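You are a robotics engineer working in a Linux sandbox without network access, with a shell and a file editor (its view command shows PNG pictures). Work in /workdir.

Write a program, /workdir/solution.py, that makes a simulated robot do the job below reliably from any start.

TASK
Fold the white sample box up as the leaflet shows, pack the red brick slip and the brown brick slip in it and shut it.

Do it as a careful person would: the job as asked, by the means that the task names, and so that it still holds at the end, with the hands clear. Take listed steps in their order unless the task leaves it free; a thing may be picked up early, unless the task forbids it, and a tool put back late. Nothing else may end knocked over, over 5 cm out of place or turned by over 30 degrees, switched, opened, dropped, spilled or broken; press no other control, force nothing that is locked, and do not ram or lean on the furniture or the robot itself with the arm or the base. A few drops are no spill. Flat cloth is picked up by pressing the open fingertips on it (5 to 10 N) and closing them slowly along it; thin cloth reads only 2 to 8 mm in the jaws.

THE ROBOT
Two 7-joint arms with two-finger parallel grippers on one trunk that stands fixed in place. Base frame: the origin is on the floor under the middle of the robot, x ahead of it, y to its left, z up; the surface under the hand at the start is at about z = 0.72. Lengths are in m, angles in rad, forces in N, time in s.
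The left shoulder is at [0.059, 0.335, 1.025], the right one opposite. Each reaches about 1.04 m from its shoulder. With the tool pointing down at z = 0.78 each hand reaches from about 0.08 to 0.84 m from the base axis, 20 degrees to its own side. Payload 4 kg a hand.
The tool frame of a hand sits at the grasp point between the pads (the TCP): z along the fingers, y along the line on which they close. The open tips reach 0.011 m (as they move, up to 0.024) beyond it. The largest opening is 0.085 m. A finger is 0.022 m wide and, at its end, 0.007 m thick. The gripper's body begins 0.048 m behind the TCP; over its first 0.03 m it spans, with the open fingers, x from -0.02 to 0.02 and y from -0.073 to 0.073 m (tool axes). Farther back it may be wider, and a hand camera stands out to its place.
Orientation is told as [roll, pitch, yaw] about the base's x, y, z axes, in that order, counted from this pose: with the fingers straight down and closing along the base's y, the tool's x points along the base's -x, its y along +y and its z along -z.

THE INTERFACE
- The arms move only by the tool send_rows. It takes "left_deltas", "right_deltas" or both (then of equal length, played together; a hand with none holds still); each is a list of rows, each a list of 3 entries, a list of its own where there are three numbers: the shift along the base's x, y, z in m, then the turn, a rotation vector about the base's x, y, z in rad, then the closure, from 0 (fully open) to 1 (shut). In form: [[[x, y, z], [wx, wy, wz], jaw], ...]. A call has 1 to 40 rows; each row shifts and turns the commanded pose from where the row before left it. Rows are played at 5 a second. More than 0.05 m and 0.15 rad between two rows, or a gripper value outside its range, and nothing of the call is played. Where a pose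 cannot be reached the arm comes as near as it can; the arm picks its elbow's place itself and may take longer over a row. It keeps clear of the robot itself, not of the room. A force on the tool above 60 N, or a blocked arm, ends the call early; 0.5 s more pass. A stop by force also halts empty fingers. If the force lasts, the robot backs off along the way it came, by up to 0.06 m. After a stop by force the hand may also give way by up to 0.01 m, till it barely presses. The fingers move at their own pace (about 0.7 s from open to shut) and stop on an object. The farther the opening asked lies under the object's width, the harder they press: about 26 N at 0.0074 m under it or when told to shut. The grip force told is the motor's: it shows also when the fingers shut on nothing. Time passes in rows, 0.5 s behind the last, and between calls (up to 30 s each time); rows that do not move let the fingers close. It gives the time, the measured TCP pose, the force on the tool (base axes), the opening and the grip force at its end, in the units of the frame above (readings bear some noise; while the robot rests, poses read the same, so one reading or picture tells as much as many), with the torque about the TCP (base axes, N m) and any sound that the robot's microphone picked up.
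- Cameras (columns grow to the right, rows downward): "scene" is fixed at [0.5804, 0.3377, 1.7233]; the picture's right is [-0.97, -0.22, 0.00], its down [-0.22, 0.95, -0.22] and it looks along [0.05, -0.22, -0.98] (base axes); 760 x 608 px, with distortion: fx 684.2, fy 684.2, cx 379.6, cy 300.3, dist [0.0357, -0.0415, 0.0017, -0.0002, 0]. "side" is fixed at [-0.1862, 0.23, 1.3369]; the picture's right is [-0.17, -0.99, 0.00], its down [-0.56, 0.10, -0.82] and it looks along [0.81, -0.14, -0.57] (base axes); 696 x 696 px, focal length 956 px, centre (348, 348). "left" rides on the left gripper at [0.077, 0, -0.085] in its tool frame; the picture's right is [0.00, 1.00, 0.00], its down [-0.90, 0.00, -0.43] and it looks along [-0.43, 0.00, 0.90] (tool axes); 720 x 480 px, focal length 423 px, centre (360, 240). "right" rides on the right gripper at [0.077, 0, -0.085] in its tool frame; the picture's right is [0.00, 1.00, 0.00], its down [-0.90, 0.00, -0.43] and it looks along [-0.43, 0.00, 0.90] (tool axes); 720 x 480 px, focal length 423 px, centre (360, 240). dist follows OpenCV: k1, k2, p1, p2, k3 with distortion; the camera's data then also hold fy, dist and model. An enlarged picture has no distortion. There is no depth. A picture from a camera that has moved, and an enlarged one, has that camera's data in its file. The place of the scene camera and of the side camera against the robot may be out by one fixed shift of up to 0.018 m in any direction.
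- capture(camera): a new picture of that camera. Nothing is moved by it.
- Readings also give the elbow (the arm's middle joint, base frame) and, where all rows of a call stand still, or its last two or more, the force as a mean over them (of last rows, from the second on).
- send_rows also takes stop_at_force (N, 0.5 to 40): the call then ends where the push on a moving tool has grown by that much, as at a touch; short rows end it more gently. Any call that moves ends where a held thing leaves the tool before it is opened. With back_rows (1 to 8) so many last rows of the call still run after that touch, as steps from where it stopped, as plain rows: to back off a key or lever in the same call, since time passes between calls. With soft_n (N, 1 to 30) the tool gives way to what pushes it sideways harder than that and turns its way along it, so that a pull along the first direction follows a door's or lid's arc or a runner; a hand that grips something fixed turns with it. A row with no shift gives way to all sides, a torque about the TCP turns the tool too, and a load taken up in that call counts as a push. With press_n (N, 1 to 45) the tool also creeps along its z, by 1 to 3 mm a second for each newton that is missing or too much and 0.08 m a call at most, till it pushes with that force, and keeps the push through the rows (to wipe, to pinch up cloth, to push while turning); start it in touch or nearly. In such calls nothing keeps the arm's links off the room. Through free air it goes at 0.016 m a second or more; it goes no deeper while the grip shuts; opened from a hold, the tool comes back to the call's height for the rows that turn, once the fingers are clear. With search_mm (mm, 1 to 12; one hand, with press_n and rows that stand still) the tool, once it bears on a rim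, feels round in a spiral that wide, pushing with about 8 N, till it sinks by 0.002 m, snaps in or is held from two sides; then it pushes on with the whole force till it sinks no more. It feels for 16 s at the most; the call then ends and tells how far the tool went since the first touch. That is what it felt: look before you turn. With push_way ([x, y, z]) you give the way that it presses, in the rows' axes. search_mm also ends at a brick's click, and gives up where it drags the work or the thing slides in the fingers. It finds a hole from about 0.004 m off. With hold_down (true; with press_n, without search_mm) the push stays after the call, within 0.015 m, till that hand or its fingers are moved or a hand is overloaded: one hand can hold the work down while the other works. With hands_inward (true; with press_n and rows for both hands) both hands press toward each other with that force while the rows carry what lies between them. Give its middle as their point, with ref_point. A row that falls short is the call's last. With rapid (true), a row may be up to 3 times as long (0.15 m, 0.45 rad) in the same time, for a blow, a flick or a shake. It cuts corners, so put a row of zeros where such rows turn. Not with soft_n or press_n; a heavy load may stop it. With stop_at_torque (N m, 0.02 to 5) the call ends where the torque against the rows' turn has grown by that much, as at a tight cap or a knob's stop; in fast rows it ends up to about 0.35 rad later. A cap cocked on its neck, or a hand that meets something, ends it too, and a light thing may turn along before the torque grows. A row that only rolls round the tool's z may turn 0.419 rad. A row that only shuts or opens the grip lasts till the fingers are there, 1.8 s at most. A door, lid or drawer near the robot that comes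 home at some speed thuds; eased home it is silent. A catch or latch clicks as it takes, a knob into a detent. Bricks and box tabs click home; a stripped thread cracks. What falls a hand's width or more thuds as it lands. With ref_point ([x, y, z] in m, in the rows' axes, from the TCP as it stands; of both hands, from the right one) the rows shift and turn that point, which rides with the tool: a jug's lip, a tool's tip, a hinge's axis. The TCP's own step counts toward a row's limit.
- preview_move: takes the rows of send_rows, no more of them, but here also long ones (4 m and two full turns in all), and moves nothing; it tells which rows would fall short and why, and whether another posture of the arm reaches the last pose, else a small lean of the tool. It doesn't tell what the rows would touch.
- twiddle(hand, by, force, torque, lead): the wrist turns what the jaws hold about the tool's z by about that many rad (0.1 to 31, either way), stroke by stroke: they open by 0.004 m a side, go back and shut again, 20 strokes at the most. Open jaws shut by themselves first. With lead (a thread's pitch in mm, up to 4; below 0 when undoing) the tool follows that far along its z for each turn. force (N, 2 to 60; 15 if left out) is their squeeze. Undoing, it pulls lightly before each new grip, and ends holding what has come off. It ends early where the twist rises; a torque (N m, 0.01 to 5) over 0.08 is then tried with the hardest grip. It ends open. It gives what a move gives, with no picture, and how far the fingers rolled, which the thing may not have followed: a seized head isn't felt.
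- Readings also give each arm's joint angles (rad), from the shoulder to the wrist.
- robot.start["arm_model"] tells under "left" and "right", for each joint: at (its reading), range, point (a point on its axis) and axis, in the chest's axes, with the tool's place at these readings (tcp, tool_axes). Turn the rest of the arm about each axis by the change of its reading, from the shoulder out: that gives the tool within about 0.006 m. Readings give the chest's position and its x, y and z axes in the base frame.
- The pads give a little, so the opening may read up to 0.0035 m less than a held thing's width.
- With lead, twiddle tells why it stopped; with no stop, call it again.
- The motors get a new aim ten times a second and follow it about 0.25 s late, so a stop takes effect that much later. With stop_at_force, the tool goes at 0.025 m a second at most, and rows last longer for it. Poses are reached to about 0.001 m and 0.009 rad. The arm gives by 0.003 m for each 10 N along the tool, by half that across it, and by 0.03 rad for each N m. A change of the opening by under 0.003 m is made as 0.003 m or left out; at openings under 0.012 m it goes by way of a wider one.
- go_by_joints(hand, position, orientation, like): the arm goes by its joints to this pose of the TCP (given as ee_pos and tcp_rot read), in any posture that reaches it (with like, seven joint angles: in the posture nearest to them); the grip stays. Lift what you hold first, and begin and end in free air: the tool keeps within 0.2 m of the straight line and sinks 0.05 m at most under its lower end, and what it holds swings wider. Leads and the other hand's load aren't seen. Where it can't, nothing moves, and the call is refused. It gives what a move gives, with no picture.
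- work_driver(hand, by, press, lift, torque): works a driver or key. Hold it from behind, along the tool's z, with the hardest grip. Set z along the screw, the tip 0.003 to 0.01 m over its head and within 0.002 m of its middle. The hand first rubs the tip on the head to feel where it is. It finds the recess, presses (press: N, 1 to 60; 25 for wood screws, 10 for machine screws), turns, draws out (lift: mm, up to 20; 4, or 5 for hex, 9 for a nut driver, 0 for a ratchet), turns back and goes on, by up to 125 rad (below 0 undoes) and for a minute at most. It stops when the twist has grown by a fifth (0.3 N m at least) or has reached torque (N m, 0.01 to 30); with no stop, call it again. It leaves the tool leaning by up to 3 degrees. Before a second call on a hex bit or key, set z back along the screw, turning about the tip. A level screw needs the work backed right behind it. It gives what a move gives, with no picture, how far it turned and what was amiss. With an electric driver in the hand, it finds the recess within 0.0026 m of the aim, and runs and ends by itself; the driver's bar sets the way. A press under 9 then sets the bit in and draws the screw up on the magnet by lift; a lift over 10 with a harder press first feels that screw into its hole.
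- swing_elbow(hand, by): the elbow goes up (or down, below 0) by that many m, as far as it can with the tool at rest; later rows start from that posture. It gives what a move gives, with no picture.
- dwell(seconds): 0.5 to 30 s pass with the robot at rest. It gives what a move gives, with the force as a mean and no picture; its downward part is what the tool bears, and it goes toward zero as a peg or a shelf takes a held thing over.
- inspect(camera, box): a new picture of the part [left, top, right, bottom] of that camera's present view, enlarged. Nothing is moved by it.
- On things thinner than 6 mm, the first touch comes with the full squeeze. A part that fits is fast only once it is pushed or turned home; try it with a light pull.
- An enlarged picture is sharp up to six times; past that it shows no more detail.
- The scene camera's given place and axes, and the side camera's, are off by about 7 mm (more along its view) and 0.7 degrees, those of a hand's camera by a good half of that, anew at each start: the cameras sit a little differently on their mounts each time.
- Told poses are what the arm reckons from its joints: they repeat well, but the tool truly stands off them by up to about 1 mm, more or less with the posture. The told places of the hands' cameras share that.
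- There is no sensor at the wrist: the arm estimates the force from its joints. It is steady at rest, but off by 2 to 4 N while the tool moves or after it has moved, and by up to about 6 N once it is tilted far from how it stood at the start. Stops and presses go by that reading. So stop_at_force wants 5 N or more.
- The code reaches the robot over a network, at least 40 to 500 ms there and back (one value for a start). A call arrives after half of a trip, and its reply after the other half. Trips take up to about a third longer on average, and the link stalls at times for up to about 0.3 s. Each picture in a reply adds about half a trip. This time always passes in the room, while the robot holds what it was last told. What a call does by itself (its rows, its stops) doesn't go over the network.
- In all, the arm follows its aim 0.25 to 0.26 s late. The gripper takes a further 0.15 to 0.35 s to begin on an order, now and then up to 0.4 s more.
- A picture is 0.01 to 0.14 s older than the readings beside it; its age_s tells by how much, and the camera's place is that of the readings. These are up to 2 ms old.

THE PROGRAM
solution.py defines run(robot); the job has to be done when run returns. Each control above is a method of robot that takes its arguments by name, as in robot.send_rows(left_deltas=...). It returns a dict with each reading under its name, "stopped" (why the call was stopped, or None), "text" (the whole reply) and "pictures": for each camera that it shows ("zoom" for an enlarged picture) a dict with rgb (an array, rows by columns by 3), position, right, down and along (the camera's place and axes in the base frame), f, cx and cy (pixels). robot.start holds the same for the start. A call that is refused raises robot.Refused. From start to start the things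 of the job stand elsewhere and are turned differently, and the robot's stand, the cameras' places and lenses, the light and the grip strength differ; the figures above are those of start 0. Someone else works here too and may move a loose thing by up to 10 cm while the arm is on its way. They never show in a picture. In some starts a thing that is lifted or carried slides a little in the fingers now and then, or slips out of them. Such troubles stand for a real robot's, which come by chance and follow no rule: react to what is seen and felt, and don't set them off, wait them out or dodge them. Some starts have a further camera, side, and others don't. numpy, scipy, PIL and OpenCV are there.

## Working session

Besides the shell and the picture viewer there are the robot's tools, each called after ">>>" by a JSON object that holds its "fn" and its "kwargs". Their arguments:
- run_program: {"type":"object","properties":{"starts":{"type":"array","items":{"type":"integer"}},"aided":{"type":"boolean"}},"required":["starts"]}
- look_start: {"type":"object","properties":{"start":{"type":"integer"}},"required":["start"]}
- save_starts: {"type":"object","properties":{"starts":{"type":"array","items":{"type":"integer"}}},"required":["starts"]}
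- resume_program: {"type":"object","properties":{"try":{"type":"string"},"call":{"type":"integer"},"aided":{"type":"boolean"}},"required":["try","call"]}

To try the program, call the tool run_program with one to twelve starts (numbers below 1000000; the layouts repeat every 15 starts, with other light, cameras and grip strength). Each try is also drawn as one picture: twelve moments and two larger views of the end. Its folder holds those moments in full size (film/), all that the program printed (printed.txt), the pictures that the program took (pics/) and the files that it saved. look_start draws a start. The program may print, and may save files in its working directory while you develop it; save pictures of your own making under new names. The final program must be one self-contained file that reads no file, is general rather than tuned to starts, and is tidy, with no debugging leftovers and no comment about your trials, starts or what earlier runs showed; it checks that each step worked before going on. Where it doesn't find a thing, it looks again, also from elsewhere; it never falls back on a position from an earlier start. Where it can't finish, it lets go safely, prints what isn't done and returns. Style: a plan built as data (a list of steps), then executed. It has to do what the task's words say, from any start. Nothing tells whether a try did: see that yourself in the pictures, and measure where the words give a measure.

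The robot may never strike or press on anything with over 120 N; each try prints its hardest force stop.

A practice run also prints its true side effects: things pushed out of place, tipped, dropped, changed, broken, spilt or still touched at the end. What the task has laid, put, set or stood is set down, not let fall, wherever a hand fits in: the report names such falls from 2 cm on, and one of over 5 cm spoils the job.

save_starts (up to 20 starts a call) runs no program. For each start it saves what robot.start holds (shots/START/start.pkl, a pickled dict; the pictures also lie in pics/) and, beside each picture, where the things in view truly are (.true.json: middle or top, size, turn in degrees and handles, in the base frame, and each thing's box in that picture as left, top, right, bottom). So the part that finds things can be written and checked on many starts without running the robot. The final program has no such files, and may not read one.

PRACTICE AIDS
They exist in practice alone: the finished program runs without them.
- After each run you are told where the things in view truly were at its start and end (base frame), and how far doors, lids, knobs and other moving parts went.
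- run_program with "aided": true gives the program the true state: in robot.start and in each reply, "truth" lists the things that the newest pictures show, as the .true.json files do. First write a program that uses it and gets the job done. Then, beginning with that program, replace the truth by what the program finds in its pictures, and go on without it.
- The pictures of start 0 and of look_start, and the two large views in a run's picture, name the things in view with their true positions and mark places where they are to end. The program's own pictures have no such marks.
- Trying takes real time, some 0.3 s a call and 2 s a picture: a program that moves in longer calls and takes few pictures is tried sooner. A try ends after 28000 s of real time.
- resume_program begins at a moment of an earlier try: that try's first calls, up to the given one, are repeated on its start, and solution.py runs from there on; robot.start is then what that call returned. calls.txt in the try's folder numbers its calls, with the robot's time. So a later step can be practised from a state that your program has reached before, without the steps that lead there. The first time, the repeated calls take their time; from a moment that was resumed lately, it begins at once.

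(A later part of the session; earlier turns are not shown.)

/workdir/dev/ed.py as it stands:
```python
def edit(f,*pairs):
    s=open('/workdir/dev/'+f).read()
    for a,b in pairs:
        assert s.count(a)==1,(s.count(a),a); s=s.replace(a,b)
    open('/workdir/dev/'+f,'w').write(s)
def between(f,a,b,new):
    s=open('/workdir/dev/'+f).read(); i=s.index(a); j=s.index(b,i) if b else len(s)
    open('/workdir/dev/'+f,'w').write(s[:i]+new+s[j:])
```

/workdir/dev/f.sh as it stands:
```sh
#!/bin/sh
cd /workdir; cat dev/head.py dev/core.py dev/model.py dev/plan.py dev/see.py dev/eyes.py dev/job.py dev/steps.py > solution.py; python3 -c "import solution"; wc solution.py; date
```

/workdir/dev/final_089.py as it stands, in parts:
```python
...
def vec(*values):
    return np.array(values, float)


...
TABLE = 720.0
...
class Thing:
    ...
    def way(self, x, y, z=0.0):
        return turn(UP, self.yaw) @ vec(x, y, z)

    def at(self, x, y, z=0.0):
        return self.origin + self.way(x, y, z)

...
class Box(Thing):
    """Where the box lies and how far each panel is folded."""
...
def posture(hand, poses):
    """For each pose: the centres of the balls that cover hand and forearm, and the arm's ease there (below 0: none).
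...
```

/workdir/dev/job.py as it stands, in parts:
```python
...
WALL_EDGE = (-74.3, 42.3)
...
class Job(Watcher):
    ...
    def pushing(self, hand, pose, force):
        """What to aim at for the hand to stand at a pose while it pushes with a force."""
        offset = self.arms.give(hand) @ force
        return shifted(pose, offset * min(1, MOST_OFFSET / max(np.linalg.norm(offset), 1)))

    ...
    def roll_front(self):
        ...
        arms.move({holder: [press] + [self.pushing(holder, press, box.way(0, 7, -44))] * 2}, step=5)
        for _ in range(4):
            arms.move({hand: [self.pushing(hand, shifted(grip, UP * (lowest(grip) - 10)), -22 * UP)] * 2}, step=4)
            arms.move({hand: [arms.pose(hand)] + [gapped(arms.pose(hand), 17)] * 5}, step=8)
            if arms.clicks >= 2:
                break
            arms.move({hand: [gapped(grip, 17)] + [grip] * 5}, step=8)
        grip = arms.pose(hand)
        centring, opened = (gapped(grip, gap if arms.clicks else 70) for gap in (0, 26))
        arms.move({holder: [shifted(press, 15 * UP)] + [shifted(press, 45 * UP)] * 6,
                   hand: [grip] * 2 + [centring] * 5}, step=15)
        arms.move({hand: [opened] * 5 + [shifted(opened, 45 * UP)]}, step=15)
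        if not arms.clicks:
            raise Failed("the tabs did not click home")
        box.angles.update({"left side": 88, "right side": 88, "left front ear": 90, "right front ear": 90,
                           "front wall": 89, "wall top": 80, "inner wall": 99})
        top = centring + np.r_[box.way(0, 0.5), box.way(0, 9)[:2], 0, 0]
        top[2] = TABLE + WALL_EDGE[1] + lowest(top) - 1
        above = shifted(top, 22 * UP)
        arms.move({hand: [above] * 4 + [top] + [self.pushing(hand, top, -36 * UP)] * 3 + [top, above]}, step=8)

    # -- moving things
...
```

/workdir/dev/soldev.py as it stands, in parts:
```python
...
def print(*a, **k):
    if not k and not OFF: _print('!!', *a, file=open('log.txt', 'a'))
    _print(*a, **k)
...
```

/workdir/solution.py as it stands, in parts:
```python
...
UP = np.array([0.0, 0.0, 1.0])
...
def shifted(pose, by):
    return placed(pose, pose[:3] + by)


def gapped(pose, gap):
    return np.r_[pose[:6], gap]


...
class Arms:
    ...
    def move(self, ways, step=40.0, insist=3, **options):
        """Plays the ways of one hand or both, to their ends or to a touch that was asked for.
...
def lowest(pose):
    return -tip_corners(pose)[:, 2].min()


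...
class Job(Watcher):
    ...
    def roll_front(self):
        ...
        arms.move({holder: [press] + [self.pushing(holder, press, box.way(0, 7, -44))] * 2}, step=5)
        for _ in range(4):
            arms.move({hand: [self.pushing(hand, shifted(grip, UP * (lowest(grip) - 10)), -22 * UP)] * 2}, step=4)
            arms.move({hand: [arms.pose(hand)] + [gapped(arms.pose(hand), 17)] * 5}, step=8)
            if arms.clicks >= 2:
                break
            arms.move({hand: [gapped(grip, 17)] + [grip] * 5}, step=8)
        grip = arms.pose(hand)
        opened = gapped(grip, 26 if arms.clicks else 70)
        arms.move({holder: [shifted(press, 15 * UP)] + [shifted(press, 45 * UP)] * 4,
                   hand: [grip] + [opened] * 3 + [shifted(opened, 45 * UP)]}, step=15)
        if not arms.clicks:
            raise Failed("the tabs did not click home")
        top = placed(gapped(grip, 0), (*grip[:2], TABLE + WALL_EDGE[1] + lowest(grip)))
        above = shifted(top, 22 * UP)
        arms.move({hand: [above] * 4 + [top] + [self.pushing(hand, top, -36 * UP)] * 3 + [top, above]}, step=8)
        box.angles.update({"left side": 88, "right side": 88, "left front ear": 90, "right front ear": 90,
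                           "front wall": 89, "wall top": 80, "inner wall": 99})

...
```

```bash
cd /workdir; cp dev/final_089.py solution.py; for d in runs/097*; do echo $d; sed -n '/heard: click/,/^LOOK/p' $d/log.txt | grep -v -e locate -e 'out of reach' | cut -c1-170; done
```

```text
runs/097_start5122
  [141] heard: click, click
 #141 t=302 roll_front:1464 l[-59,-66,42] F[4,-6,37] w0 r[30,-69,19] F[-1,1,32] w10  rs=89 ls=89 wt=92 iw=89 Y=145
 #142 t=305 roll_front:1465 l[-59,-65,42] F[4,-4,36] w0 r[29,-69,20] F[-1,0,0] w17  iw=87
 #143 t=308 roll_front:1471 l[-59,-67,90] F[-2,0,2] w0 r[28,-69,19] F[-1,1,1] w10  rfe=90 lfe=90 iw=89 X=546
 #144 t=311 roll_front:1473 l[-59,-67,90] F[-2,0,2] w0 r[27,-68,64] F[-1,1,0] w26  wt=90
 #145 t=316 roll_front:1481 l[-59,-67,90] F[-2,0,2] w0 r[28,-68,67] F[-1,1,1] w0  wt=92 iw=87
 #146 t=323 travel:1014 l[46,83,210] F[-1,-1,1] w0 r[-19,-201,210] F[-1,1,1] w0 room 22 
LOOK t=325 box[545,145,-18] err[-0.0,1.7] -0.6 rs=90-2 ls=90-2 rfe=90+0 lfe=90+0 fw=89+0 wt=92-24 iw=87+13 brown[48,-254] e2 red[-112,-196] e1
runs/097_start5170
  [116] heard: click, click
 #116 t=262 roll_front:1464 l[-59,-70,47] F[2,-5,36] w0 r[31,-71,14] F[2,-4,28] w10  rs=89 ls=89 wt=90 iw=91
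 #117 t=265 roll_front:1465 l[-59,-69,47] F[2,-4,37] w0 r[32,-72,15] F[1,-1,1] w16  
 #118 t=268 roll_front:1471 l[-59,-72,94] F[-1,-1,-1] w0 r[33,-72,15] F[0,-1,0] w10  
 #119 t=271 roll_front:1473 l[-59,-72,94] F[-1,-1,-1] w0 r[33,-73,60] F[2,1,-0] w26  wt=88
 #120 t=276 roll_front:1481 l[-59,-72,94] F[-1,-1,-1] w0 r[33,-72,66] F[1,-2,1] w0  wt=91 iw=88 X=542
 #121 t=278 travel:1014 l[-79,67,210] F[-3,-4,-2] w0 r[56,-251,210] F[2,-1,-1] w0 room 31 
LOOK t=278 box[542,103,-67] err[0.2,1.8] 0.5 rs=89-1 ls=89-1 rfe=90+0 lfe=90+0 fw=89-1 wt=91-61 iw=88+9 red[95,-205] e3 brown[243,-84] e1
runs/097_start5186
  [129] heard: click, click
 #129 t=298 roll_front:1464 l[-60,-66,45] F[4,-3,38] w0 r[30,-70,12] F[-1,1,26] w10  ls=89 wt=82 iw=98
 #130 t=300 roll_front:1465 l[-60,-65,45] F[4,-2,38] w0 r[30,-70,11] F[-1,0,1] w18  
 #131 t=304 roll_front:1471 l[-59,-66,92] F[2,1,-2] w0 r[30,-70,11] F[-1,0,1] w10  Y=165
 #132 t=306 roll_front:1473 l[-60,-66,92] F[2,1,-2] w0 r[30,-70,56] F[1,0,-0] w26  wt=79
 #133 t=311 roll_front:1481 l[-60,-66,92] F[2,0,-2] w0 r[30,-71,66] F[-1,0,0] w0  wt=86 iw=92
 #134 t=313 travel:1014 l[-89,61,210] F[4,-1,-2] w0 r[79,-217,210] F[0,0,2] w0 room 34 
LOOK t=313 box[592,165,-72] err[0.7,1.0] 0.4 rs=89-1 ls=89-1 rfe=90+0 lfe=90+0 fw=89+0 wt=86-59 iw=92-3 brown[313,-176] e5 red[107,-211] e2
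runs/097_start5202
  [117] heard: click, click
 #117 t=283 roll_front:1464 l[-59,-67,42] F[3,-6,34] w0 r[31,-70,14] F[0,1,23] w10  rs=90 ls=90 wt=94 iw=87 Y=154
 #118 t=286 roll_front:1465 l[-59,-67,42] F[2,-5,36] w0 r[32,-70,15] F[0,0,-1] w17  
 #119 t=290 roll_front:1471 l[-59,-69,90] F[0,-2,-2] w0 r[32,-70,15] F[0,0,-2] w10  X=616 Y=157
 #120 t=292 roll_front:1473 l[-59,-69,90] F[0,-2,-2] w0 r[33,-71,60] F[1,1,-2] w26  wt=90
 #121 t=294 roll_front:1481 l[-59,-69,90] F[0,-2,-2] w0 r[32,-70,66] F[0,-1,-0] w0  
!! roll the front over the ears and lock it: a hand could not get there
 #122 t=296 let_go:1863 l[-59,-69,110] F[0,-1,-2] w0 r[32,-72,98] F[-1,0,-0] w0  
!! let go: a hand could not get there
 #123 t=299 travel:1014 l[-93,-19,148] F[1,-2,-1] w0 r[42,-81,135] F[0,-1,-0] w0 room 25 
!! look at the box: a hand could not get there
 #124 t=300 let_go:1863 l[-93,-19,148] F[1,-2,-1] w0 r[43,-81,135] F[1,-1,-0] w0  
 #125 t=305 travel:1014 l[-14,89,209] F[1,-2,-0] w0 r[-31,-257,210] F[0,1,-1] w0 room 20 
LOOK t=307 box[617,157,-41] err[1.3,1.8] 0.1 rs=90-2 ls=90-2 rfe=90+0 lfe=90+0 fw=89+0 wt=90-12 iw=88+10 red[-23,-312] e3 brown[137,-275] e3
runs/097_start5218
  [127] heard: click, click
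 #127 t=284 roll_front:1464 l[-60,-66,41] F[2,-3,35] w0 r[30,-70,16] F[0,1,28] w10  rs=90 ls=90 wt=94 iw=87
 #128 t=287 roll_front:1465 l[-60,-66,41] F[2,-2,35] w0 r[29,-71,17] F[3,1,1] w16  
 #129 t=290 roll_front:1471 l[-60,-67,90] F[1,-2,0] w0 r[29,-71,18] F[3,1,0] w10  fw=89 Y=51
 #130 t=293 roll_front:1473 l[-60,-67,90] F[1,-2,0] w0 r[29,-71,63] F[2,0,-0] w26  wt=91
 #131 t=298 roll_front:1481 l[-60,-67,90] F[1,-1,0] w0 r[29,-70,69] F[2,0,-0] w0  
 #132 t=300 travel:1014 l[-117,-139,210] F[1,-3,-0] w0 r[108,70,210] F[1,-1,-1] w0 room 32 
LOOK t=300 box[589,51,-97] err[0.6,2.2] -0.5 rs=90-2 ls=90-2 rfe=90+0 lfe=90+0 fw=89-2 wt=92-64 iw=88-11 brown[140,-200] e2 red[-45,-259] e2
runs/097_start5234
  [135] heard: click, click
 #135 t=310 roll_front:1464 l[-60,-63,41] F[3,-3,32] w0 r[29,-69,12] F[1,2,24] w10  rs=89 ls=89 wt=92 iw=88
 #136 t=313 roll_front:1465 l[-60,-62,40] F[2,-1,31] w0 r[28,-69,12] F[1,0,1] w16  
 #137 t=317 roll_front:1471 l[-60,-65,89] F[0,0,-0] w0 r[27,-69,12] F[0,1,0] w10  Y=166
 #138 t=320 roll_front:1473 l[-59,-65,89] F[0,0,-0] w0 r[27,-68,57] F[-1,1,1] w26  wt=90 X=631
 #139 t=326 roll_front:1481 l[-60,-65,89] F[0,0,-1] w0 r[27,-70,67] F[0,-2,-0] w0  wt=93 iw=86
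 #140 t=327 travel:1014 l[-60,-65,103] F[0,-1,-0] w0 r[27,-70,73] F[1,0,-1] w0 room 28 
!! look at the box: a hand could not get there
 #141 t=328 let_go:1863 l[-60,-64,110] F[0,0,-0] w0 r[26,-71,101] F[1,-1,-1] w0  
!! let go: a hand could not get there
 #142 t=332 travel:1014 l[-240,44,350] F[0,-1,-1] w0 r[235,-324,350] F[0,0,0] w0 room 34 
 #145 t=340 travel:1014 l[-45,83,210] F[1,-1,-0] w0 r[6,-259,210] F[0,-1,0] w0 room 92 
LOOK t=341 box[631,166,-53] err[1.2,1.6] 0.9 rs=90-2 ls=90-2 rfe=90+0 lfe=90+0 fw=89+0 wt=93-13 iw=86+13 brown[247,-42] e5 red[-4,-266] e3
```

```bash
cd /workdir; cmp solution.py dev/final_089.py && echo same; cat dev/plan.py; grep -n "share right\|share left" runs/097*/log.txt | grep -- '-70,18\]' | cut -c1-160
```

```text
same


# ---------------------------------------------------------------- room for the arms
# Balls that cover a hand, as x, y, z from the TCP and radius; those off the middle in y move with the jaws.

SHOULDERS = {"left": vec(59, 335, 1025), "right": vec(59, -335, 1025)}
UPPER_ARM, FOREARM, WRIST = 421.0, 314.0, 309.5
FINGER_BALLS = [(0, 4, 12, 12), (0, 6, -6, 13), (0, 16, -26, 17), (0, 34, -44, 17), (0, 48, -62, 17)]
BODY_BALLS = [(0, 0, -62, 30), (0, 0, -95, 44), (0, 0, -135, 46), (0, 0, -180, 48), (0, 0, -225, 48), (0, 0, -268, 50),
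              (0, 0, -310, 54), (80, 0, -90, 27), (55, 0, -108, 18), (56, 26, -165, 26), (56, -26, -165, 26),
              (-50, 0, -105, 22), (-50, 0, -125, 22)]
BALLS = np.array([(x, s * y, z, r) for x, y, z, r in FINGER_BALLS for s in (1, -1)] + BODY_BALLS, float)
SPREAD = np.array([s * k for k in (0.5, 0.5, 0.45, 0.28, 0.12) for s in (1, -1)] + [0] * len(BODY_BALLS))
WRIST_BALL = 2 * len(FINGER_BALLS) + 6
RADII = np.r_[BALLS[:, 3], [50] * 4]


def posture(hand, poses):
    """For each pose: the centres of the balls that cover hand and forearm, and the arm's ease there (below 0: none).

    An arm lacks ease near the ends of its joints, and where the upper arm stands upright or the wrist is straight.
    """
    axes, tcp = tool_axes(poses), tcp_of(poses)
    along = axes[..., 2]
    wrist = tcp - WRIST * along
    line = wrist - SHOULDERS[hand]
    span = np.linalg.norm(line, axis=-1, keepdims=True)
    ahead = np.clip((span ** 2 + UPPER_ARM ** 2 - FOREARM ** 2) / (2 * span), 0, UPPER_ARM)
    rise = unit(UP - unit(line) * unit(line)[..., 2:])
    elbow = SHOULDERS[hand] + unit(line) * ahead + rise * np.sqrt(UPPER_ARM ** 2 - ahead ** 2)
    forearm, knuckle = unit(wrist - elbow), np.cross(unit(line), rise)
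    hinge = np.cross(along, forearm)
    pitch = (hinge * knuckle).sum(-1, keepdims=True)
    bend = np.degrees(np.arctan2(pitch[..., 0], (forearm * along).sum(-1)))
    hinge = hinge * np.sign(pitch) + 0.25 * knuckle
    roll = np.degrees(np.arctan2((hinge * axes[..., 0]).sum(-1), (hinge * axes[..., 1]).sum(-1)))
    twist = poses[..., 5] - np.degrees(np.arctan2(line[..., 1], line[..., 0]))
    stoop = np.degrees(np.arccos(unit(line)[..., 2]) - np.arccos(ahead[..., 0] / UPPER_ARM))
    limits = [(712 - span[..., 0]) / 2, span[..., 0] - 330, 104 - bend, 158 - abs(roll),
              165 - abs(twist), 1.5 * (stoop - 6)]
    ease = np.min(limits + [np.maximum(bend / 1.4, 0.1)], 0)
    local = BALLS[:, :3] + SPREAD[:, None] * vec(0, 1, 0) * poses[..., None, 6:7]
    balls = tcp[..., None, :] + np.einsum("...ij,...kj->...ki", axes, local)
    arm = wrist[..., None, :] + (elbow - wrist)[..., None, :] * vec(0.2, 0.45, 0.7, 1)[:, None]
    return np.concatenate([balls, arm], -2), ease


def distances(a, b):
    """Between all points of a and all of b, over their last but one axes."""
    squares = (a * a).sum(-1)[..., :, None] + (b * b).sum(-1)[..., None, :] - 2 * a @ np.swapaxes(b, -1, -2)
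    return np.sqrt(np.maximum(squares, 0))


def room_between(balls, others):
    return (distances(balls, others) - RADII[:, None] - RADII).min((-1, -2))


def room_from(points, balls, skip=0):
    if not len(points):
        return np.full(balls.shape[:-2], 999.0)
    return (distances(balls[..., skip:, :], points).min(-1) - RADII[skip:]).min(-1)


def in_sight(poses, points):
    """For each pose: the share of the points that the hand's camera has in its picture, clear of the fingers."""
    x, y, z = np.moveaxis((points - tcp_of(poses)[:, None]) @ tool_axes(poses) - (77, 0, -85), -1, 0)
    right, down = abs(y / (0.9 * z - 0.43 * x)), (-0.9 * x - 0.43 * z) / (0.9 * z - 0.43 * x)
    return ((right < 0.8) & (-0.53 < down) & (down < np.where(right > 0.22, 0.25, 0.04))).mean(1)


def stances(leans, yaws, gap=0.0):
    """Poses without a place, for all leans and all yaws and their full turns."""
    yaws = [wrap(yaw) + more for yaw in yaws for more in (-360, 0, 360) if abs(wrap(yaw) + more) < 215]
    return np.array([(0, 0, 0, lean[0], lean[1], yaw, gap) for lean in leans for yaw in yaws], float)


def leans_around(sizes, count=12):
    return [size * heading(a) for size in sizes for a in (np.arange(count) * 360.0 / count if size else [0.0])]
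runs/097_start5122/log.txt:134:  share right [30,-70,18] [17,-6,-18] hold [-60,-67,45] [-11,10,-78] room 36
runs/097_start5122/log.txt:135:  share right [30,-70,18] [17,-6,-18] hold [0,45,4] [6,10,-30] room 36
runs/097_start5170/log.txt:107:  share right [30,-70,18] [2,-6,-67] hold [-60,-70,49] [0,30,113] room 34
runs/097_start5170/log.txt:108:  share right [30,-70,18] [2,-6,-67] hold [0,45,5] [10,6,90] room 39
runs/097_start5186/log.txt:120:  share right [30,-70,18] [4,-11,-71] hold [-60,-65,47] [-7,20,139] room 40
runs/097_start5186/log.txt:121:  share right [30,-70,18] [4,-11,-71] hold [0,45,5] [10,6,90] room 44
runs/097_start5202/log.txt:107:  share right [30,-70,18] [14,-12,-41] hold [-60,-67,45] [-7,14,-101] room 36
runs/097_start5202/log.txt:108:  share right [30,-70,18] [14,-12,-41] hold [-15,25,6] [-6,10,-30] room 35
runs/097_start5218/log.txt:117:  share right [30,-70,18] [-2,-18,-97] hold [-60,-67,45] [8,13,23] room 36
runs/097_start5218/log.txt:118:  share right [30,-70,18] [-2,-18,-97] hold [-15,25,6] [10,6,0] room 40
runs/097_start5234/log.txt:126:  share right [30,-70,18] [11,-14,-52] hold [-60,-67,45] [-4,15,68] room 36
runs/097_start5234/log.txt:127:  share right [30,-70,18] [11,-14,-52] hold [15,45,5] [0,12,30] room 39
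```

```bash
cd /workdir; sed -n 1,140p dev/eyes.py
```

```text
# ---------------------------------------------------------------- getting about

HOVER = 12.0
CLEAR = 80.0
ROOM = 20.0
MOST_OFFSET = 31.0
MIDDLE, RIGHTMOST = 80.0, -450.0
NOTHING = np.zeros((0, 3))
WAITING = {"left": [(480, 580, 1020), (450, 440, 920), (370, 420, 880)],
           "right": [(490, -290, 1010), (390, -310, 900), (400, -340, 820)]}


def lowest(pose):
    return -tip_corners(pose)[:, 2].min()


class Mover:
    """Chooses postures and ways for the hands among the things that are known."""

    def __init__(self, robot):
        self.arms = Arms(robot)
        self.box, self.goal, self.table, self.slips = None, None, None, {}
        self.tried, self.chosen, self.cramped = [], None, False

    def room_from_things(self, balls):
        room = balls[..., 1] - RIGHTMOST
        if self.table and self.table.leaflet:
            room = np.minimum(room, self.table.leaflet.distance(balls))
        return (room - RADII).min(-1)

    def rate(self, hand, poses, edges=NOTHING, skip=0):
        """Cost of each row of poses for a hand (infinite where it can't be), and the balls that it fills."""
        balls, ease = posture(hand, poses)
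        raised = poses + np.outer(poses[..., 2] < TABLE + 70, np.r_[80 * UP, 0, 0, 0, 0]).reshape(poses.shape)
        ease = np.minimum(ease, posture(hand, raised)[1] + 4).min(1)
        room = np.minimum(self.room_from_things(balls).min(1), room_from(edges, balls, skip).min(1) + 4)
        turning = abs(poses[:, 0, 5] - self.arms.aim[hand][5])
        cost = turning / 200 - np.minimum(ease, 15) / 10 - np.minimum(room, 20) / 10
        for tried_by, yaw in self.tried:
            cost += 1.2 * (tried_by == hand) * (abs(poses[:, 0, 5] - yaw) < 45)
        return np.where((ease > 0) & (room > 5), cost, np.inf), balls

    def choose(self, work, shapes=()):
        """Chooses the hand, and the row of poses, for work that takes one hand."""
        edges = np.vstack([shape.standing() for shape in shapes] + [NOTHING])
        costs = [self.rate(hand, work, edges, 8)[0] + np.linalg.norm(work[..., 3:5], axis=-1).mean(1) / 6
                 + abs(np.diff(work[..., 5])).sum(1) / 200
                 + np.maximum(side_of(hand) * (MIDDLE - work[..., 1]) - 160, 0).max(1) / 40 for hand in HANDS]
        if not np.isfinite(costs).any():
            raise Failed("no hand can get there")
        hand, row = np.unravel_index(np.argmin(costs), np.shape(costs))
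        self.chosen = HANDS[hand], work[row, 0, 5]
        return HANDS[hand], work[row]

    def share(self, work, spots, shapes, lean=(0, 0, 0), holds=None, hands=HANDS):
        """Chooses which hand works and which holds, and how each leans.

        work: rows of poses, any one of which would do the work; spots: where the other hand may press.
        """
        edges = np.vstack([shape.standing() for shape in shapes] + [NOTHING])
        if holds is None:
            holds = stances(leans_around((0, 12, 22, 32, 42)), np.arange(0, 360, 30))
            holds = holds[abs((holds[:, 3:5] * heading(holds[:, 5] + 90)[:, :2]).sum(1)) < 17]
            holds[:, 2] = [lowest(pose) for pose in holds]
        spots = np.reshape(spots, (len(spots), -1, 3))
        holds = np.vstack([holds.reshape(len(holds), -1, 7) + np.pad(spot, ((0, 0), (0, 4))) for spot in spots])
        best = (np.inf,)
        for hand in hands:
            work_cost, work_balls = self.rate(hand, work, edges, 8)
            work_cost += np.linalg.norm(work[:, 0, 3:5] - lean[:2], axis=1) / 10
            hold_cost, hold_balls = self.rate(other(hand), holds, edges)
            hold_cost += (holds[:, 0, 3:5] ** 2).sum(1) / 700
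            usable = np.argsort(hold_cost)[:min(np.isfinite(hold_cost).sum(), 3000 if self.cramped else 600)]
            for rank, i in enumerate(np.argsort(work_cost)):
                if not len(usable) or work_cost[i] + hold_cost[usable[0]] - 4 >= best[0] or rank > 30 and best[1:]:
                    break
                room = room_between(hold_balls[usable], work_balls[i]).min(1)
                apart = (work_balls[i, 0, :, 1] - hold_balls[usable, 0, :, 1]) * side_of(hand)
                crossed = np.maximum(100 - apart[:, WRIST_BALL], 0) + np.maximum(-apart[:, 0], 0)
                tight = np.maximum(30 - room, 0) ** 2 / 50
                cost = work_cost[i] + hold_cost[usable] - np.minimum(room, 36) / 9 + tight + crossed / 40
                cost[(room < 12) | (apart[:, WRIST_BALL] < 0)] = np.inf
                if cost.min() < best[0]:
                    best = cost.min(), hand, work[i], holds[usable[cost.argmin()]]
        self.cramped = len(best) == 1
        if self.cramped:
            raise Failed("the hands find no room")
        self.chosen = best[1], best[2][0, 5]
        return best[1:]

    def room_along(self, ways, start):
        """The least room that the hands have on their ways, from each other and from things."""
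        poses = self.arms.samples(start, ways, 25.0)
        balls, room = {}, 999.0
        for hand in HANDS:
            balls[hand], ease = posture(hand, poses[hand])
            room = min(room, self.room_from_things(balls[hand]).min() + 10, 3 * (ease.min() - min(ease[0], 0)) + 45)
        return min(room, room_between(*balls.values()).min()), len(poses["left"])

    def travel(self, goals, level=None):
        """Takes one hand or both up, over and down to their goals by the shortest way that is free."""
        level = level or max(TABLE + CLEAR, self.box.edges()[:, 2].max() + 30)
        self.arms.raise_elbows(goals)
        self.arms.settle(*goals)
        now = {hand: self.arms.pose(hand) for hand in HANDS}
        random = np.random.default_rng(0)

        def raised(poses):
            lift = max(level - min(poses[hand][2] for hand in goals), 0)
            return {**now, **{h: shifted(poses[h], UP * np.clip(level + 70 - poses[h][2], 0, lift)) for h in goals}}

        first, last, end = raised(now), raised(goals), {**now, **goals}

        def via(hand, share, swerve):
            pose = first[hand] + (last[hand] - first[hand]) * share
            pose[3:5] *= random.choice([0.0, 1.0])
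            return shifted(pose, swerve)

        def detours():
            yield []
            for hand in goals:
                yield [{**first, hand: last[hand]}]
            for count in range(400):
                size, stops = min(60 + 2 * count, 260), 1 + count % 3
                swerves = {h: size * random.random() * random.uniform((-1, 0, 0), (0.3, 1, 0.7)) * (1, side_of(h), 1)
                           for h in HANDS}
                shares = {h: np.sort(np.clip(random.uniform(-0.5, 1.5, stops), 0, 1)) for h in goals}
                yield [{**now, **{h: via(h, shares[h][i], swerves[h]) for h in goals}} for i in range(stops)]

        def room_at(poses):
            return self.room_along({hand: [poses[hand]] for hand in HANDS}, poses)[0]

        best = (np.inf, -1.0, None)
        wanted = min([ROOM] + [room_at(poses) - 2 for poses in (now, first, last, end)])
        for count, stages in enumerate(detours()):
            ways = {h: [stage[h] for stage in [first] + stages + [last, end]] for h in HANDS}
            room, rows = self.room_along(ways, now)
            best = min(best, (rows + 4 * max(wanted - room, 0), room, ways), key=lambda option: option[0])
```

```bash
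cd /workdir; cp dev/final_089.py /tmp/s89.py; cd /tmp; python3 - <<'E'
from s89 import *
cases={5122:((546,145,-18),(17,-6,-18)),5170:((542,103,-67),(2,-6,-67)),5186:((592,165,-72),(4,-11,-71)),5202:((616,157,-41),(14,-12,-41)),5218:((589,51,-97),(-2,-18,-97)),5234:((631,166,-53),(11,-14,-52))}
for k,(b,st) in cases.items():
    box=Box(vec(b[0],b[1],TABLE),b[2]); out=[]
    for lean in (0,9):
      for z in (14,44,66):
        p=np.r_[box.at(30,-70,z),st,0]+np.r_[0,0,0,box.way(0,lean)[:2],0,0]
        out.append(round(float(posture('right',p)[1]),1))
    # with the lateral lean halved / dropped
    for f in (0.5,0):
        p=np.r_[box.at(30,-70,66),st[0]*f,st[1]*f,st[2],0]+np.r_[0,0,0,box.way(0,9)[:2],0,0]
        out.append(round(float(posture('right',p)[1]),1))
    print(k,out)
E
```

```text
5122 [7.1, 6.2, 5.2, -12.7, -13.5, -14.4, -1.1, 11.7]
5170 [31.8, 34.2, 36.2, 43.1, 39.9, 37.4, 35.4, 33.3]
5186 [38.2, 38.9, 37.6, 15.7, 14.7, 13.5, 8.0, 2.1]
5202 [2.3, 1.5, 0.4, -21.8, -22.5, -23.4, -17.1, -11.8]
5218 [19.5, 22.1, 24.1, 29.5, 31.9, 33.7, 36.1, 28.1]
5234 [8.5, 7.6, 6.5, -16.9, -17.6, -18.6, -17.3, -17.2]
```

```bash
cd /workdir/dev; python3 - <<'E'
from ed import *
edit('job.py', ('''        centring, opened = (gapped(grip, gap if arms.clicks else 70) for gap in (0, 26))
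        arms.move({holder: [shifted(press, 15 * UP)] + [shifted(press, 45 * UP)] * 6,
                   hand: [grip] * 2 + [centring] * 5}, step=15)
''', '''        opened = gapped(grip, 26 if arms.clicks else 70)
        # Where the hand can lean inward, it centres the wall in its jaws and then presses the wall's inner edge level.
        top = gapped(grip, 0) + np.r_[box.way(0, 0.5), box.way(0, 9)[:2], 0, 0]
        top[2] = TABLE + WALL_EDGE[1] + lowest(top) - 1
        levelling = arms.clicks and posture(hand, top)[1] > 1
        arms.move({holder: [shifted(press, 15 * UP)] + [shifted(press, 45 * UP)] * 6,
                   hand: [grip] * 2 + [gapped(grip, 0) if levelling else opened] * 5}, step=15)
'''), ('''        top = centring + np.r_[box.way(0, 0.5), box.way(0, 9)[:2], 0, 0]
        top[2] = TABLE + WALL_EDGE[1] + lowest(top) - 1
        above = shifted(top, 22 * UP)
        arms.move({hand: [above] * 4 + [top] + [self.pushing(hand, top, -36 * UP)] * 3 + [top, above]}, step=8)
''', '''        if levelling:
            above = shifted(top, 22 * UP)
            arms.move({hand: [above] * 4 + [top] + [self.pushing(hand, top, -36 * UP)] * 3 + [top, above]}, step=8)
'''))
E
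cd ..; diff dev/job_089.bak dev/job.py; dev/f.sh; grep -n '.\{121,\}' solution.py; cp solution.py dev/final_098.py
```

```text
301,302c301,307
<         arms.move({holder: [shifted(press, 15 * UP)] + [shifted(press, 45 * UP)] * 4,
<                    hand: [grip] + [opened] * 3 + [shifted(opened, 45 * UP)]}, step=15)
---
>         # Where the hand can lean inward, it centres the wall in its jaws and then presses the wall's inner edge level.
>         top = gapped(grip, 0) + np.r_[box.way(0, 0.5), box.way(0, 9)[:2], 0, 0]
>         top[2] = TABLE + WALL_EDGE[1] + lowest(top) - 1
>         levelling = arms.clicks and posture(hand, top)[1] > 1
>         arms.move({holder: [shifted(press, 15 * UP)] + [shifted(press, 45 * UP)] * 6,
>                    hand: [grip] * 2 + [gapped(grip, 0) if levelling else opened] * 5}, step=15)
>         arms.move({hand: [opened] * 5 + [shifted(opened, 45 * UP)]}, step=15)
305,307d309
<         top = placed(gapped(grip, 0), (*grip[:2], TABLE + WALL_EDGE[1] + lowest(grip)))
<         above = shifted(top, 22 * UP)
<         arms.move({hand: [above] * 4 + [top] + [self.pushing(hand, top, -36 * UP)] * 3 + [top, above]}, step=8)
309a312,314
>         if levelling:
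>             above = shifted(top, 22 * UP)
>             arms.move({hand: [above] * 4 + [top] + [self.pushing(hand, top, -36 * UP)] * 3 + [top, above]}, step=8)
  1968  13108 102379 solution.py
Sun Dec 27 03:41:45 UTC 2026
```

>>> {"fn": "run_program", "kwargs": {"starts": [6000,6016,6032,6048,6064,6080,6096,6112,6128,6144]}}

```text
start 6000: the program ran to its end; ended at 587 s after 260 calls; force stops 0; side effects: none; picture: runs/098_start6000/film.png
truly, at the start (base frame, m): white sample box middle [0.588, 0.101, 0.721], turned -33.0 degrees; red brick slip middle [0.321, 0.01, 0.73], turned -124.0 degrees; white sample box inside top [0.589, 0.103, 0.723], turned -33.0 degrees; brown brick slip middle [0.49, -0.16, 0.73], turned 125.0 degrees; white sample box left back ear middle [0.554, 0.234, 0.721], turned to 0.0 degrees (shut 90.0, open 0.0); white sample box left side middle [0.503, 0.156, 0.721], turned to 0.0 degrees (shut 90.0, open 0.0); white sample box inner wall middle [0.512, -0.016, 0.721], turned to 0.0 degrees (shut 90.0, open 0.0); white sample box left lid wing middle [0.612, 0.306, 0.721], turned to 0.0 degrees (shut 90.0, open 0.0); white sample box right front ear middle [0.621, -0.033, 0.721], turned to 0.0 degrees (shut 90.0, open 0.0); white sample box wall top middle [0.525, 0.003, 0.721], turned to 0.0 degrees (shut 90.0, open 0.0); white sample box back wall middle [0.639, 0.18, 0.721], turned to -0.0 degrees (shut 90.0, open 0.0); white sample box front wall middle [0.537, 0.022, 0.721], turned to -0.0 degrees (shut 90.0, open 0.0); white sample box left front ear middle [0.452, 0.076, 0.721], turned to 0.0 degrees (shut 90.0, open 0.0); white sample box lid middle [0.687, 0.254, 0.721], turned to 0.0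 degrees (shut 90.0, open 0.0); white sample box lid flap middle [0.733, 0.325, 0.721], turned to 0.0 degrees (shut 90.0, open 0.0); white sample box right side middle [0.673, 0.046, 0.721], turned to 0.0 degrees (shut 90.0, open 0.0)
truly, at the end (base frame, m): white sample box middle [0.453, -0.029, 0.721], turned -37.0 degrees; red brick slip middle [0.426, -0.006, 0.733], turned -125.0 degrees; white sample box inside top [0.454, -0.027, 0.723], turned -37.0 degrees; brown brick slip middle [0.484, -0.04, 0.733], turned -126.0 degrees; white sample box wall top middle [0.411, -0.086, 0.761], turned to 89.2 degrees (shut 90.0, open 0.0); white sample box lid flap middle [0.416, -0.079, 0.746], turned to 86.2 degrees (shut 90.0, open 0.0); white sample box front wall middle [0.409, -0.088, 0.741], turned to 89.2 degrees (shut 90.0, open 0.0); white sample box inner wall middle [0.413, -0.083, 0.741], turned to 89.7 degrees (shut 90.0, open 0.0); white sample box left front ear middle [0.365, -0.051, 0.741], turned to 89.5 degrees (shut 90.0, open 0.0); white sample box lid middle [0.457, -0.023, 0.761], turned to 92.9 degrees (shut 90.0, open 0.0); white sample box right front ear middle [0.457, -0.12, 0.741], turned to 89.5 degrees (shut 90.0, open 0.0); white sample box left back ear middle [0.448, 0.064, 0.741], turned to 89.2 degrees (shut 90.0, open 0.0); white sample box left lid wing middle [0.394, 0.021, 0.746], turned to 90.8 degrees (shut 90.0, open 0.0); white sample box left side middle [0.388, 0.02, 0.741], turned to 89.5 degrees (shut 90.0, open 0.0); white sample box back wall middle [0.498, 0.032, 0.741], turned to 86.7 degrees (shut 90.0, open 0.0); white sample box right lid wing middle [0.517, -0.07, 0.746], turned to 92.7 degrees (shut 90.0,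 open 0.0)
truly, parts that move: white sample box left back ear turns from 90 (shut) to 0 (open) degrees: 0 at the start, -56.2 to 162.1 on the way, 89.2 at the end; white sample box left side turns from 90 (shut) to 0 (open) degrees: 0 at the start, 0 to 155.3 on the way, 89.5 at the end; white sample box inner wall turns from 90 (shut) to 0 (open) degrees: 0 at the start, 0 to 131.8 on the way, 89.7 at the end; white sample box left lid wing turns from 90 (shut) to 0 (open) degrees: 0 at the start, 0 to 172 on the way, 90.8 at the end; white sample box right front ear turns from 90 (shut) to 0 (open) degrees: 0 at the start, -75.4 to 152.7 on the way, 89.5 at the end; white sample box wall top turns from 90 (shut) to 0 (open) degrees: 0 at the start, 0 to 93.5 on the way, 89.2 at the end; white sample box back wall turns from 90 (shut) to 0 (open) degrees: -0 at the start, -0.7 to 90.6 on the way, 86.7 at the end; white sample box front wall turns from 90 (shut) to 0 (open) degrees: -0 at the start, -0.1 to 90.7 on the way, 89.2 at the end
The box is packed and shut.

start 6016: the program ran to its end; ended at 526 s after 249 calls; force stops 0; side effects: none; picture: runs/098_start6016/film.png
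truly, at the start (base frame, m): white sample box middle [0.573, 0.022, 0.721], turned -76.0 degrees; red brick slip middle [0.345, 0.044, 0.73], turned -160.0 degrees; white sample box inside top [0.574, 0.022, 0.723], turned -76.0 degrees; brown brick slip middle [0.336, -0.087, 0.73], turned -149.0 degrees; leaflet middle [0.707, -0.273, 0.853], turned -174.0 degrees; white sample box left side middle [0.548, 0.12, 0.721], turned to 0.0 degrees (shut 90.0, open 0.0); white sample box right front ear middle [0.505, -0.099, 0.721], turned to 0.0 degrees (shut 90.0, open 0.0); white sample box left front ear middle [0.456, 0.097, 0.721], turned to 0.0 degrees (shut 90.0, open 0.0); white sample box left back ear middle [0.638, 0.142, 0.721], turned to 0.0 degrees (shut 90.0, open 0.0); white sample box right side middle [0.597, -0.076, 0.721], turned to 0.0 degrees (shut 90.0, open 0.0); white sample box front wall middle [0.482, -0.001, 0.721], turned to -0.0 degrees (shut 90.0, open 0.0); white sample box wall top middle [0.459, -0.007, 0.721], turned to 0.0 degrees (shut 90.0, open 0.0); white sample box inner wall middle [0.438, -0.012, 0.721], turned to 0.0 degrees (shut 90.0, open 0.0); white sample box right back ear middle [0.687, -0.053, 0.721], turned to 0.0 degrees (shut 90.0, open 0.0); white sample box back wall middle [0.663, 0.045, 0.721], turned to -0.0 degrees (shut 90.0, open 0.0); white sample box left lid wing middle [0.729, 0.156, 0.721], turned to 0.0 degrees (shut 90.0, open 0.0)
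truly, at the end (base frame, m): white sample box middle [0.389, -0.038, 0.721], turned -67.0 degrees; red brick slip middle [0.384, -0.005, 0.733], turned -157.0 degrees; white sample box inside top [0.391, -0.037, 0.723], turned -67.0 degrees; brown brick slip middle [0.385, -0.328, 0.73], turned -148.0 degrees; white sample box left back ear middle [0.433, 0.045, 0.741], turned to 86.9 degrees (shut 90.0, open 0.0); white sample box left side middle [0.358, 0.038, 0.741], turned to 89.5 degrees (shut 90.0, open 0.0); white sample box right side middle [0.421, -0.113, 0.741], turned to 89.5 degrees (shut 90.0, open 0.0); white sample box right back ear middle [0.481, -0.064, 0.741], turned to 79.9 degrees (shut 90.0, open 0.0); white sample box left lid wing middle [0.53, 0.105, 0.736], turned to 89.9 degrees (shut 90.0, open 0.0); white sample box left front ear middle [0.302, -0.012, 0.741], turned to 89.5 degrees (shut 90.0, open 0.0); white sample box right front ear middle [0.346, -0.118, 0.741], turned to 89.5 degrees (shut 90.0, open 0.0); white sample box back wall middle [0.476, -0.002, 0.721], turned to -0.0 degrees (shut 90.0, open 0.0); white sample box wall top middle [0.324, -0.065, 0.761], turned to 88.8 degrees (shut 90.0, open 0.0); white sample box right lid wing middle [0.589, -0.037, 0.736], turned to 90.9 degrees (shut 90.0, open 0.0); white sample box inner wall middle [0.327, -0.064, 0.741], turned to 90.2 degrees (shut 90.0, open 0.0); white sample box front wall middle [0.321, -0.066, 0.741], turned to 89.2 degrees (shut 90.0, open 0.0)
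truly, parts that move: white sample box left side turns from 90 (shut) to 0 (open) degrees: 0 at the start, 0 to 160.9 on the way, 89.5 at the end; white sample box right front ear turns from 90 (shut) to 0 (open) degrees: 0 at the start, -78.7 to 150 on the way, 89.5 at the end; white sample box left front ear turns from 90 (shut) to 0 (open) degrees: 0 at the start, -77 to 153.5 on the way, 89.5 at the end; white sample box left back ear turns from 90 (shut) to 0 (open) degrees: 0 at the start, -77 to 162.3 on the way, 86.9 at the end; white sample box right side turns from 90 (shut) to 0 (open) degrees: 0 at the start, 0 to 161.2 on the way, 89.5 at the end; white sample box front wall turns from 90 (shut) to 0 (open) degrees: -0 at the start, -0.2 to 90.8 on the way, 89.2 at the end; white sample box wall top turns from 90 (shut) to 0 (open) degrees: 0 at the start, 0 to 93.6 on the way, 88.8 at the end; white sample box inner wall turns from 90 (shut) to 0 (open) degrees: 0 at the start, 0 to 124.5 on the way, 90.2 at the end
pack the brown slip: the hands cannot get above the box
pack the brown slip: the hands cannot get above the box
pack the brown slip: the hands cannot get above the box
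pack the brown slip: the hands cannot get above the box
pack the brown slip: the hands cannot get above the box
Not done: pack the brown slip; leave the red slip in the box; crease the back wall; shut the lid

start 6032: the program ran to its end; ended at 551 s after 249 calls; force stops 0; side effects: none; picture: runs/098_start6032/film.png
truly, at the start (base frame, m): white sample box middle [0.596, 0.158, 0.721], turned -73.0 degrees; red brick slip middle [0.381, -0.023, 0.73], turned 143.0 degrees; white sample box inside top [0.598, 0.158, 0.723], turned -73.0 degrees; brown brick slip middle [0.522, -0.074, 0.73], turned 40.0 degrees; white sample box left side middle [0.566, 0.254, 0.721], turned to 0.0 degrees (shut 90.0, open 0.0); white sample box left back ear middle [0.654, 0.282, 0.721], turned to 0.0 degrees (shut 90.0, open 0.0); white sample box left front ear middle [0.475, 0.225, 0.721], turned to 0.0 degrees (shut 90.0, open 0.0); leaflet middle [0.806, -0.144, 0.853], turned -134.0 degrees; white sample box right front ear middle [0.536, 0.033, 0.721], turned to 0.0 degrees (shut 90.0, open 0.0); white sample box left lid wing middle [0.745, 0.3, 0.721], turned to 0.0 degrees (shut 90.0, open 0.0); white sample box back wall middle [0.685, 0.186, 0.721], turned to -0.0 degrees (shut 90.0, open 0.0); white sample box front wall middle [0.506, 0.129, 0.721], turned to -0.0 degrees (shut 90.0, open 0.0); white sample box right side middle [0.626, 0.061, 0.721], turned to 0.0 degrees (shut 90.0, open 0.0); star knob middle [0.793, 0.551, 0.741], turned 135.0 degrees; white sample box wall top middle [0.485, 0.123, 0.721], turned to 0.0 degrees (shut 90.0, open 0.0); white sample box lid middle [0.77, 0.212, 0.721], turned to 0.0 degrees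 (shut 90.0, open 0.0)
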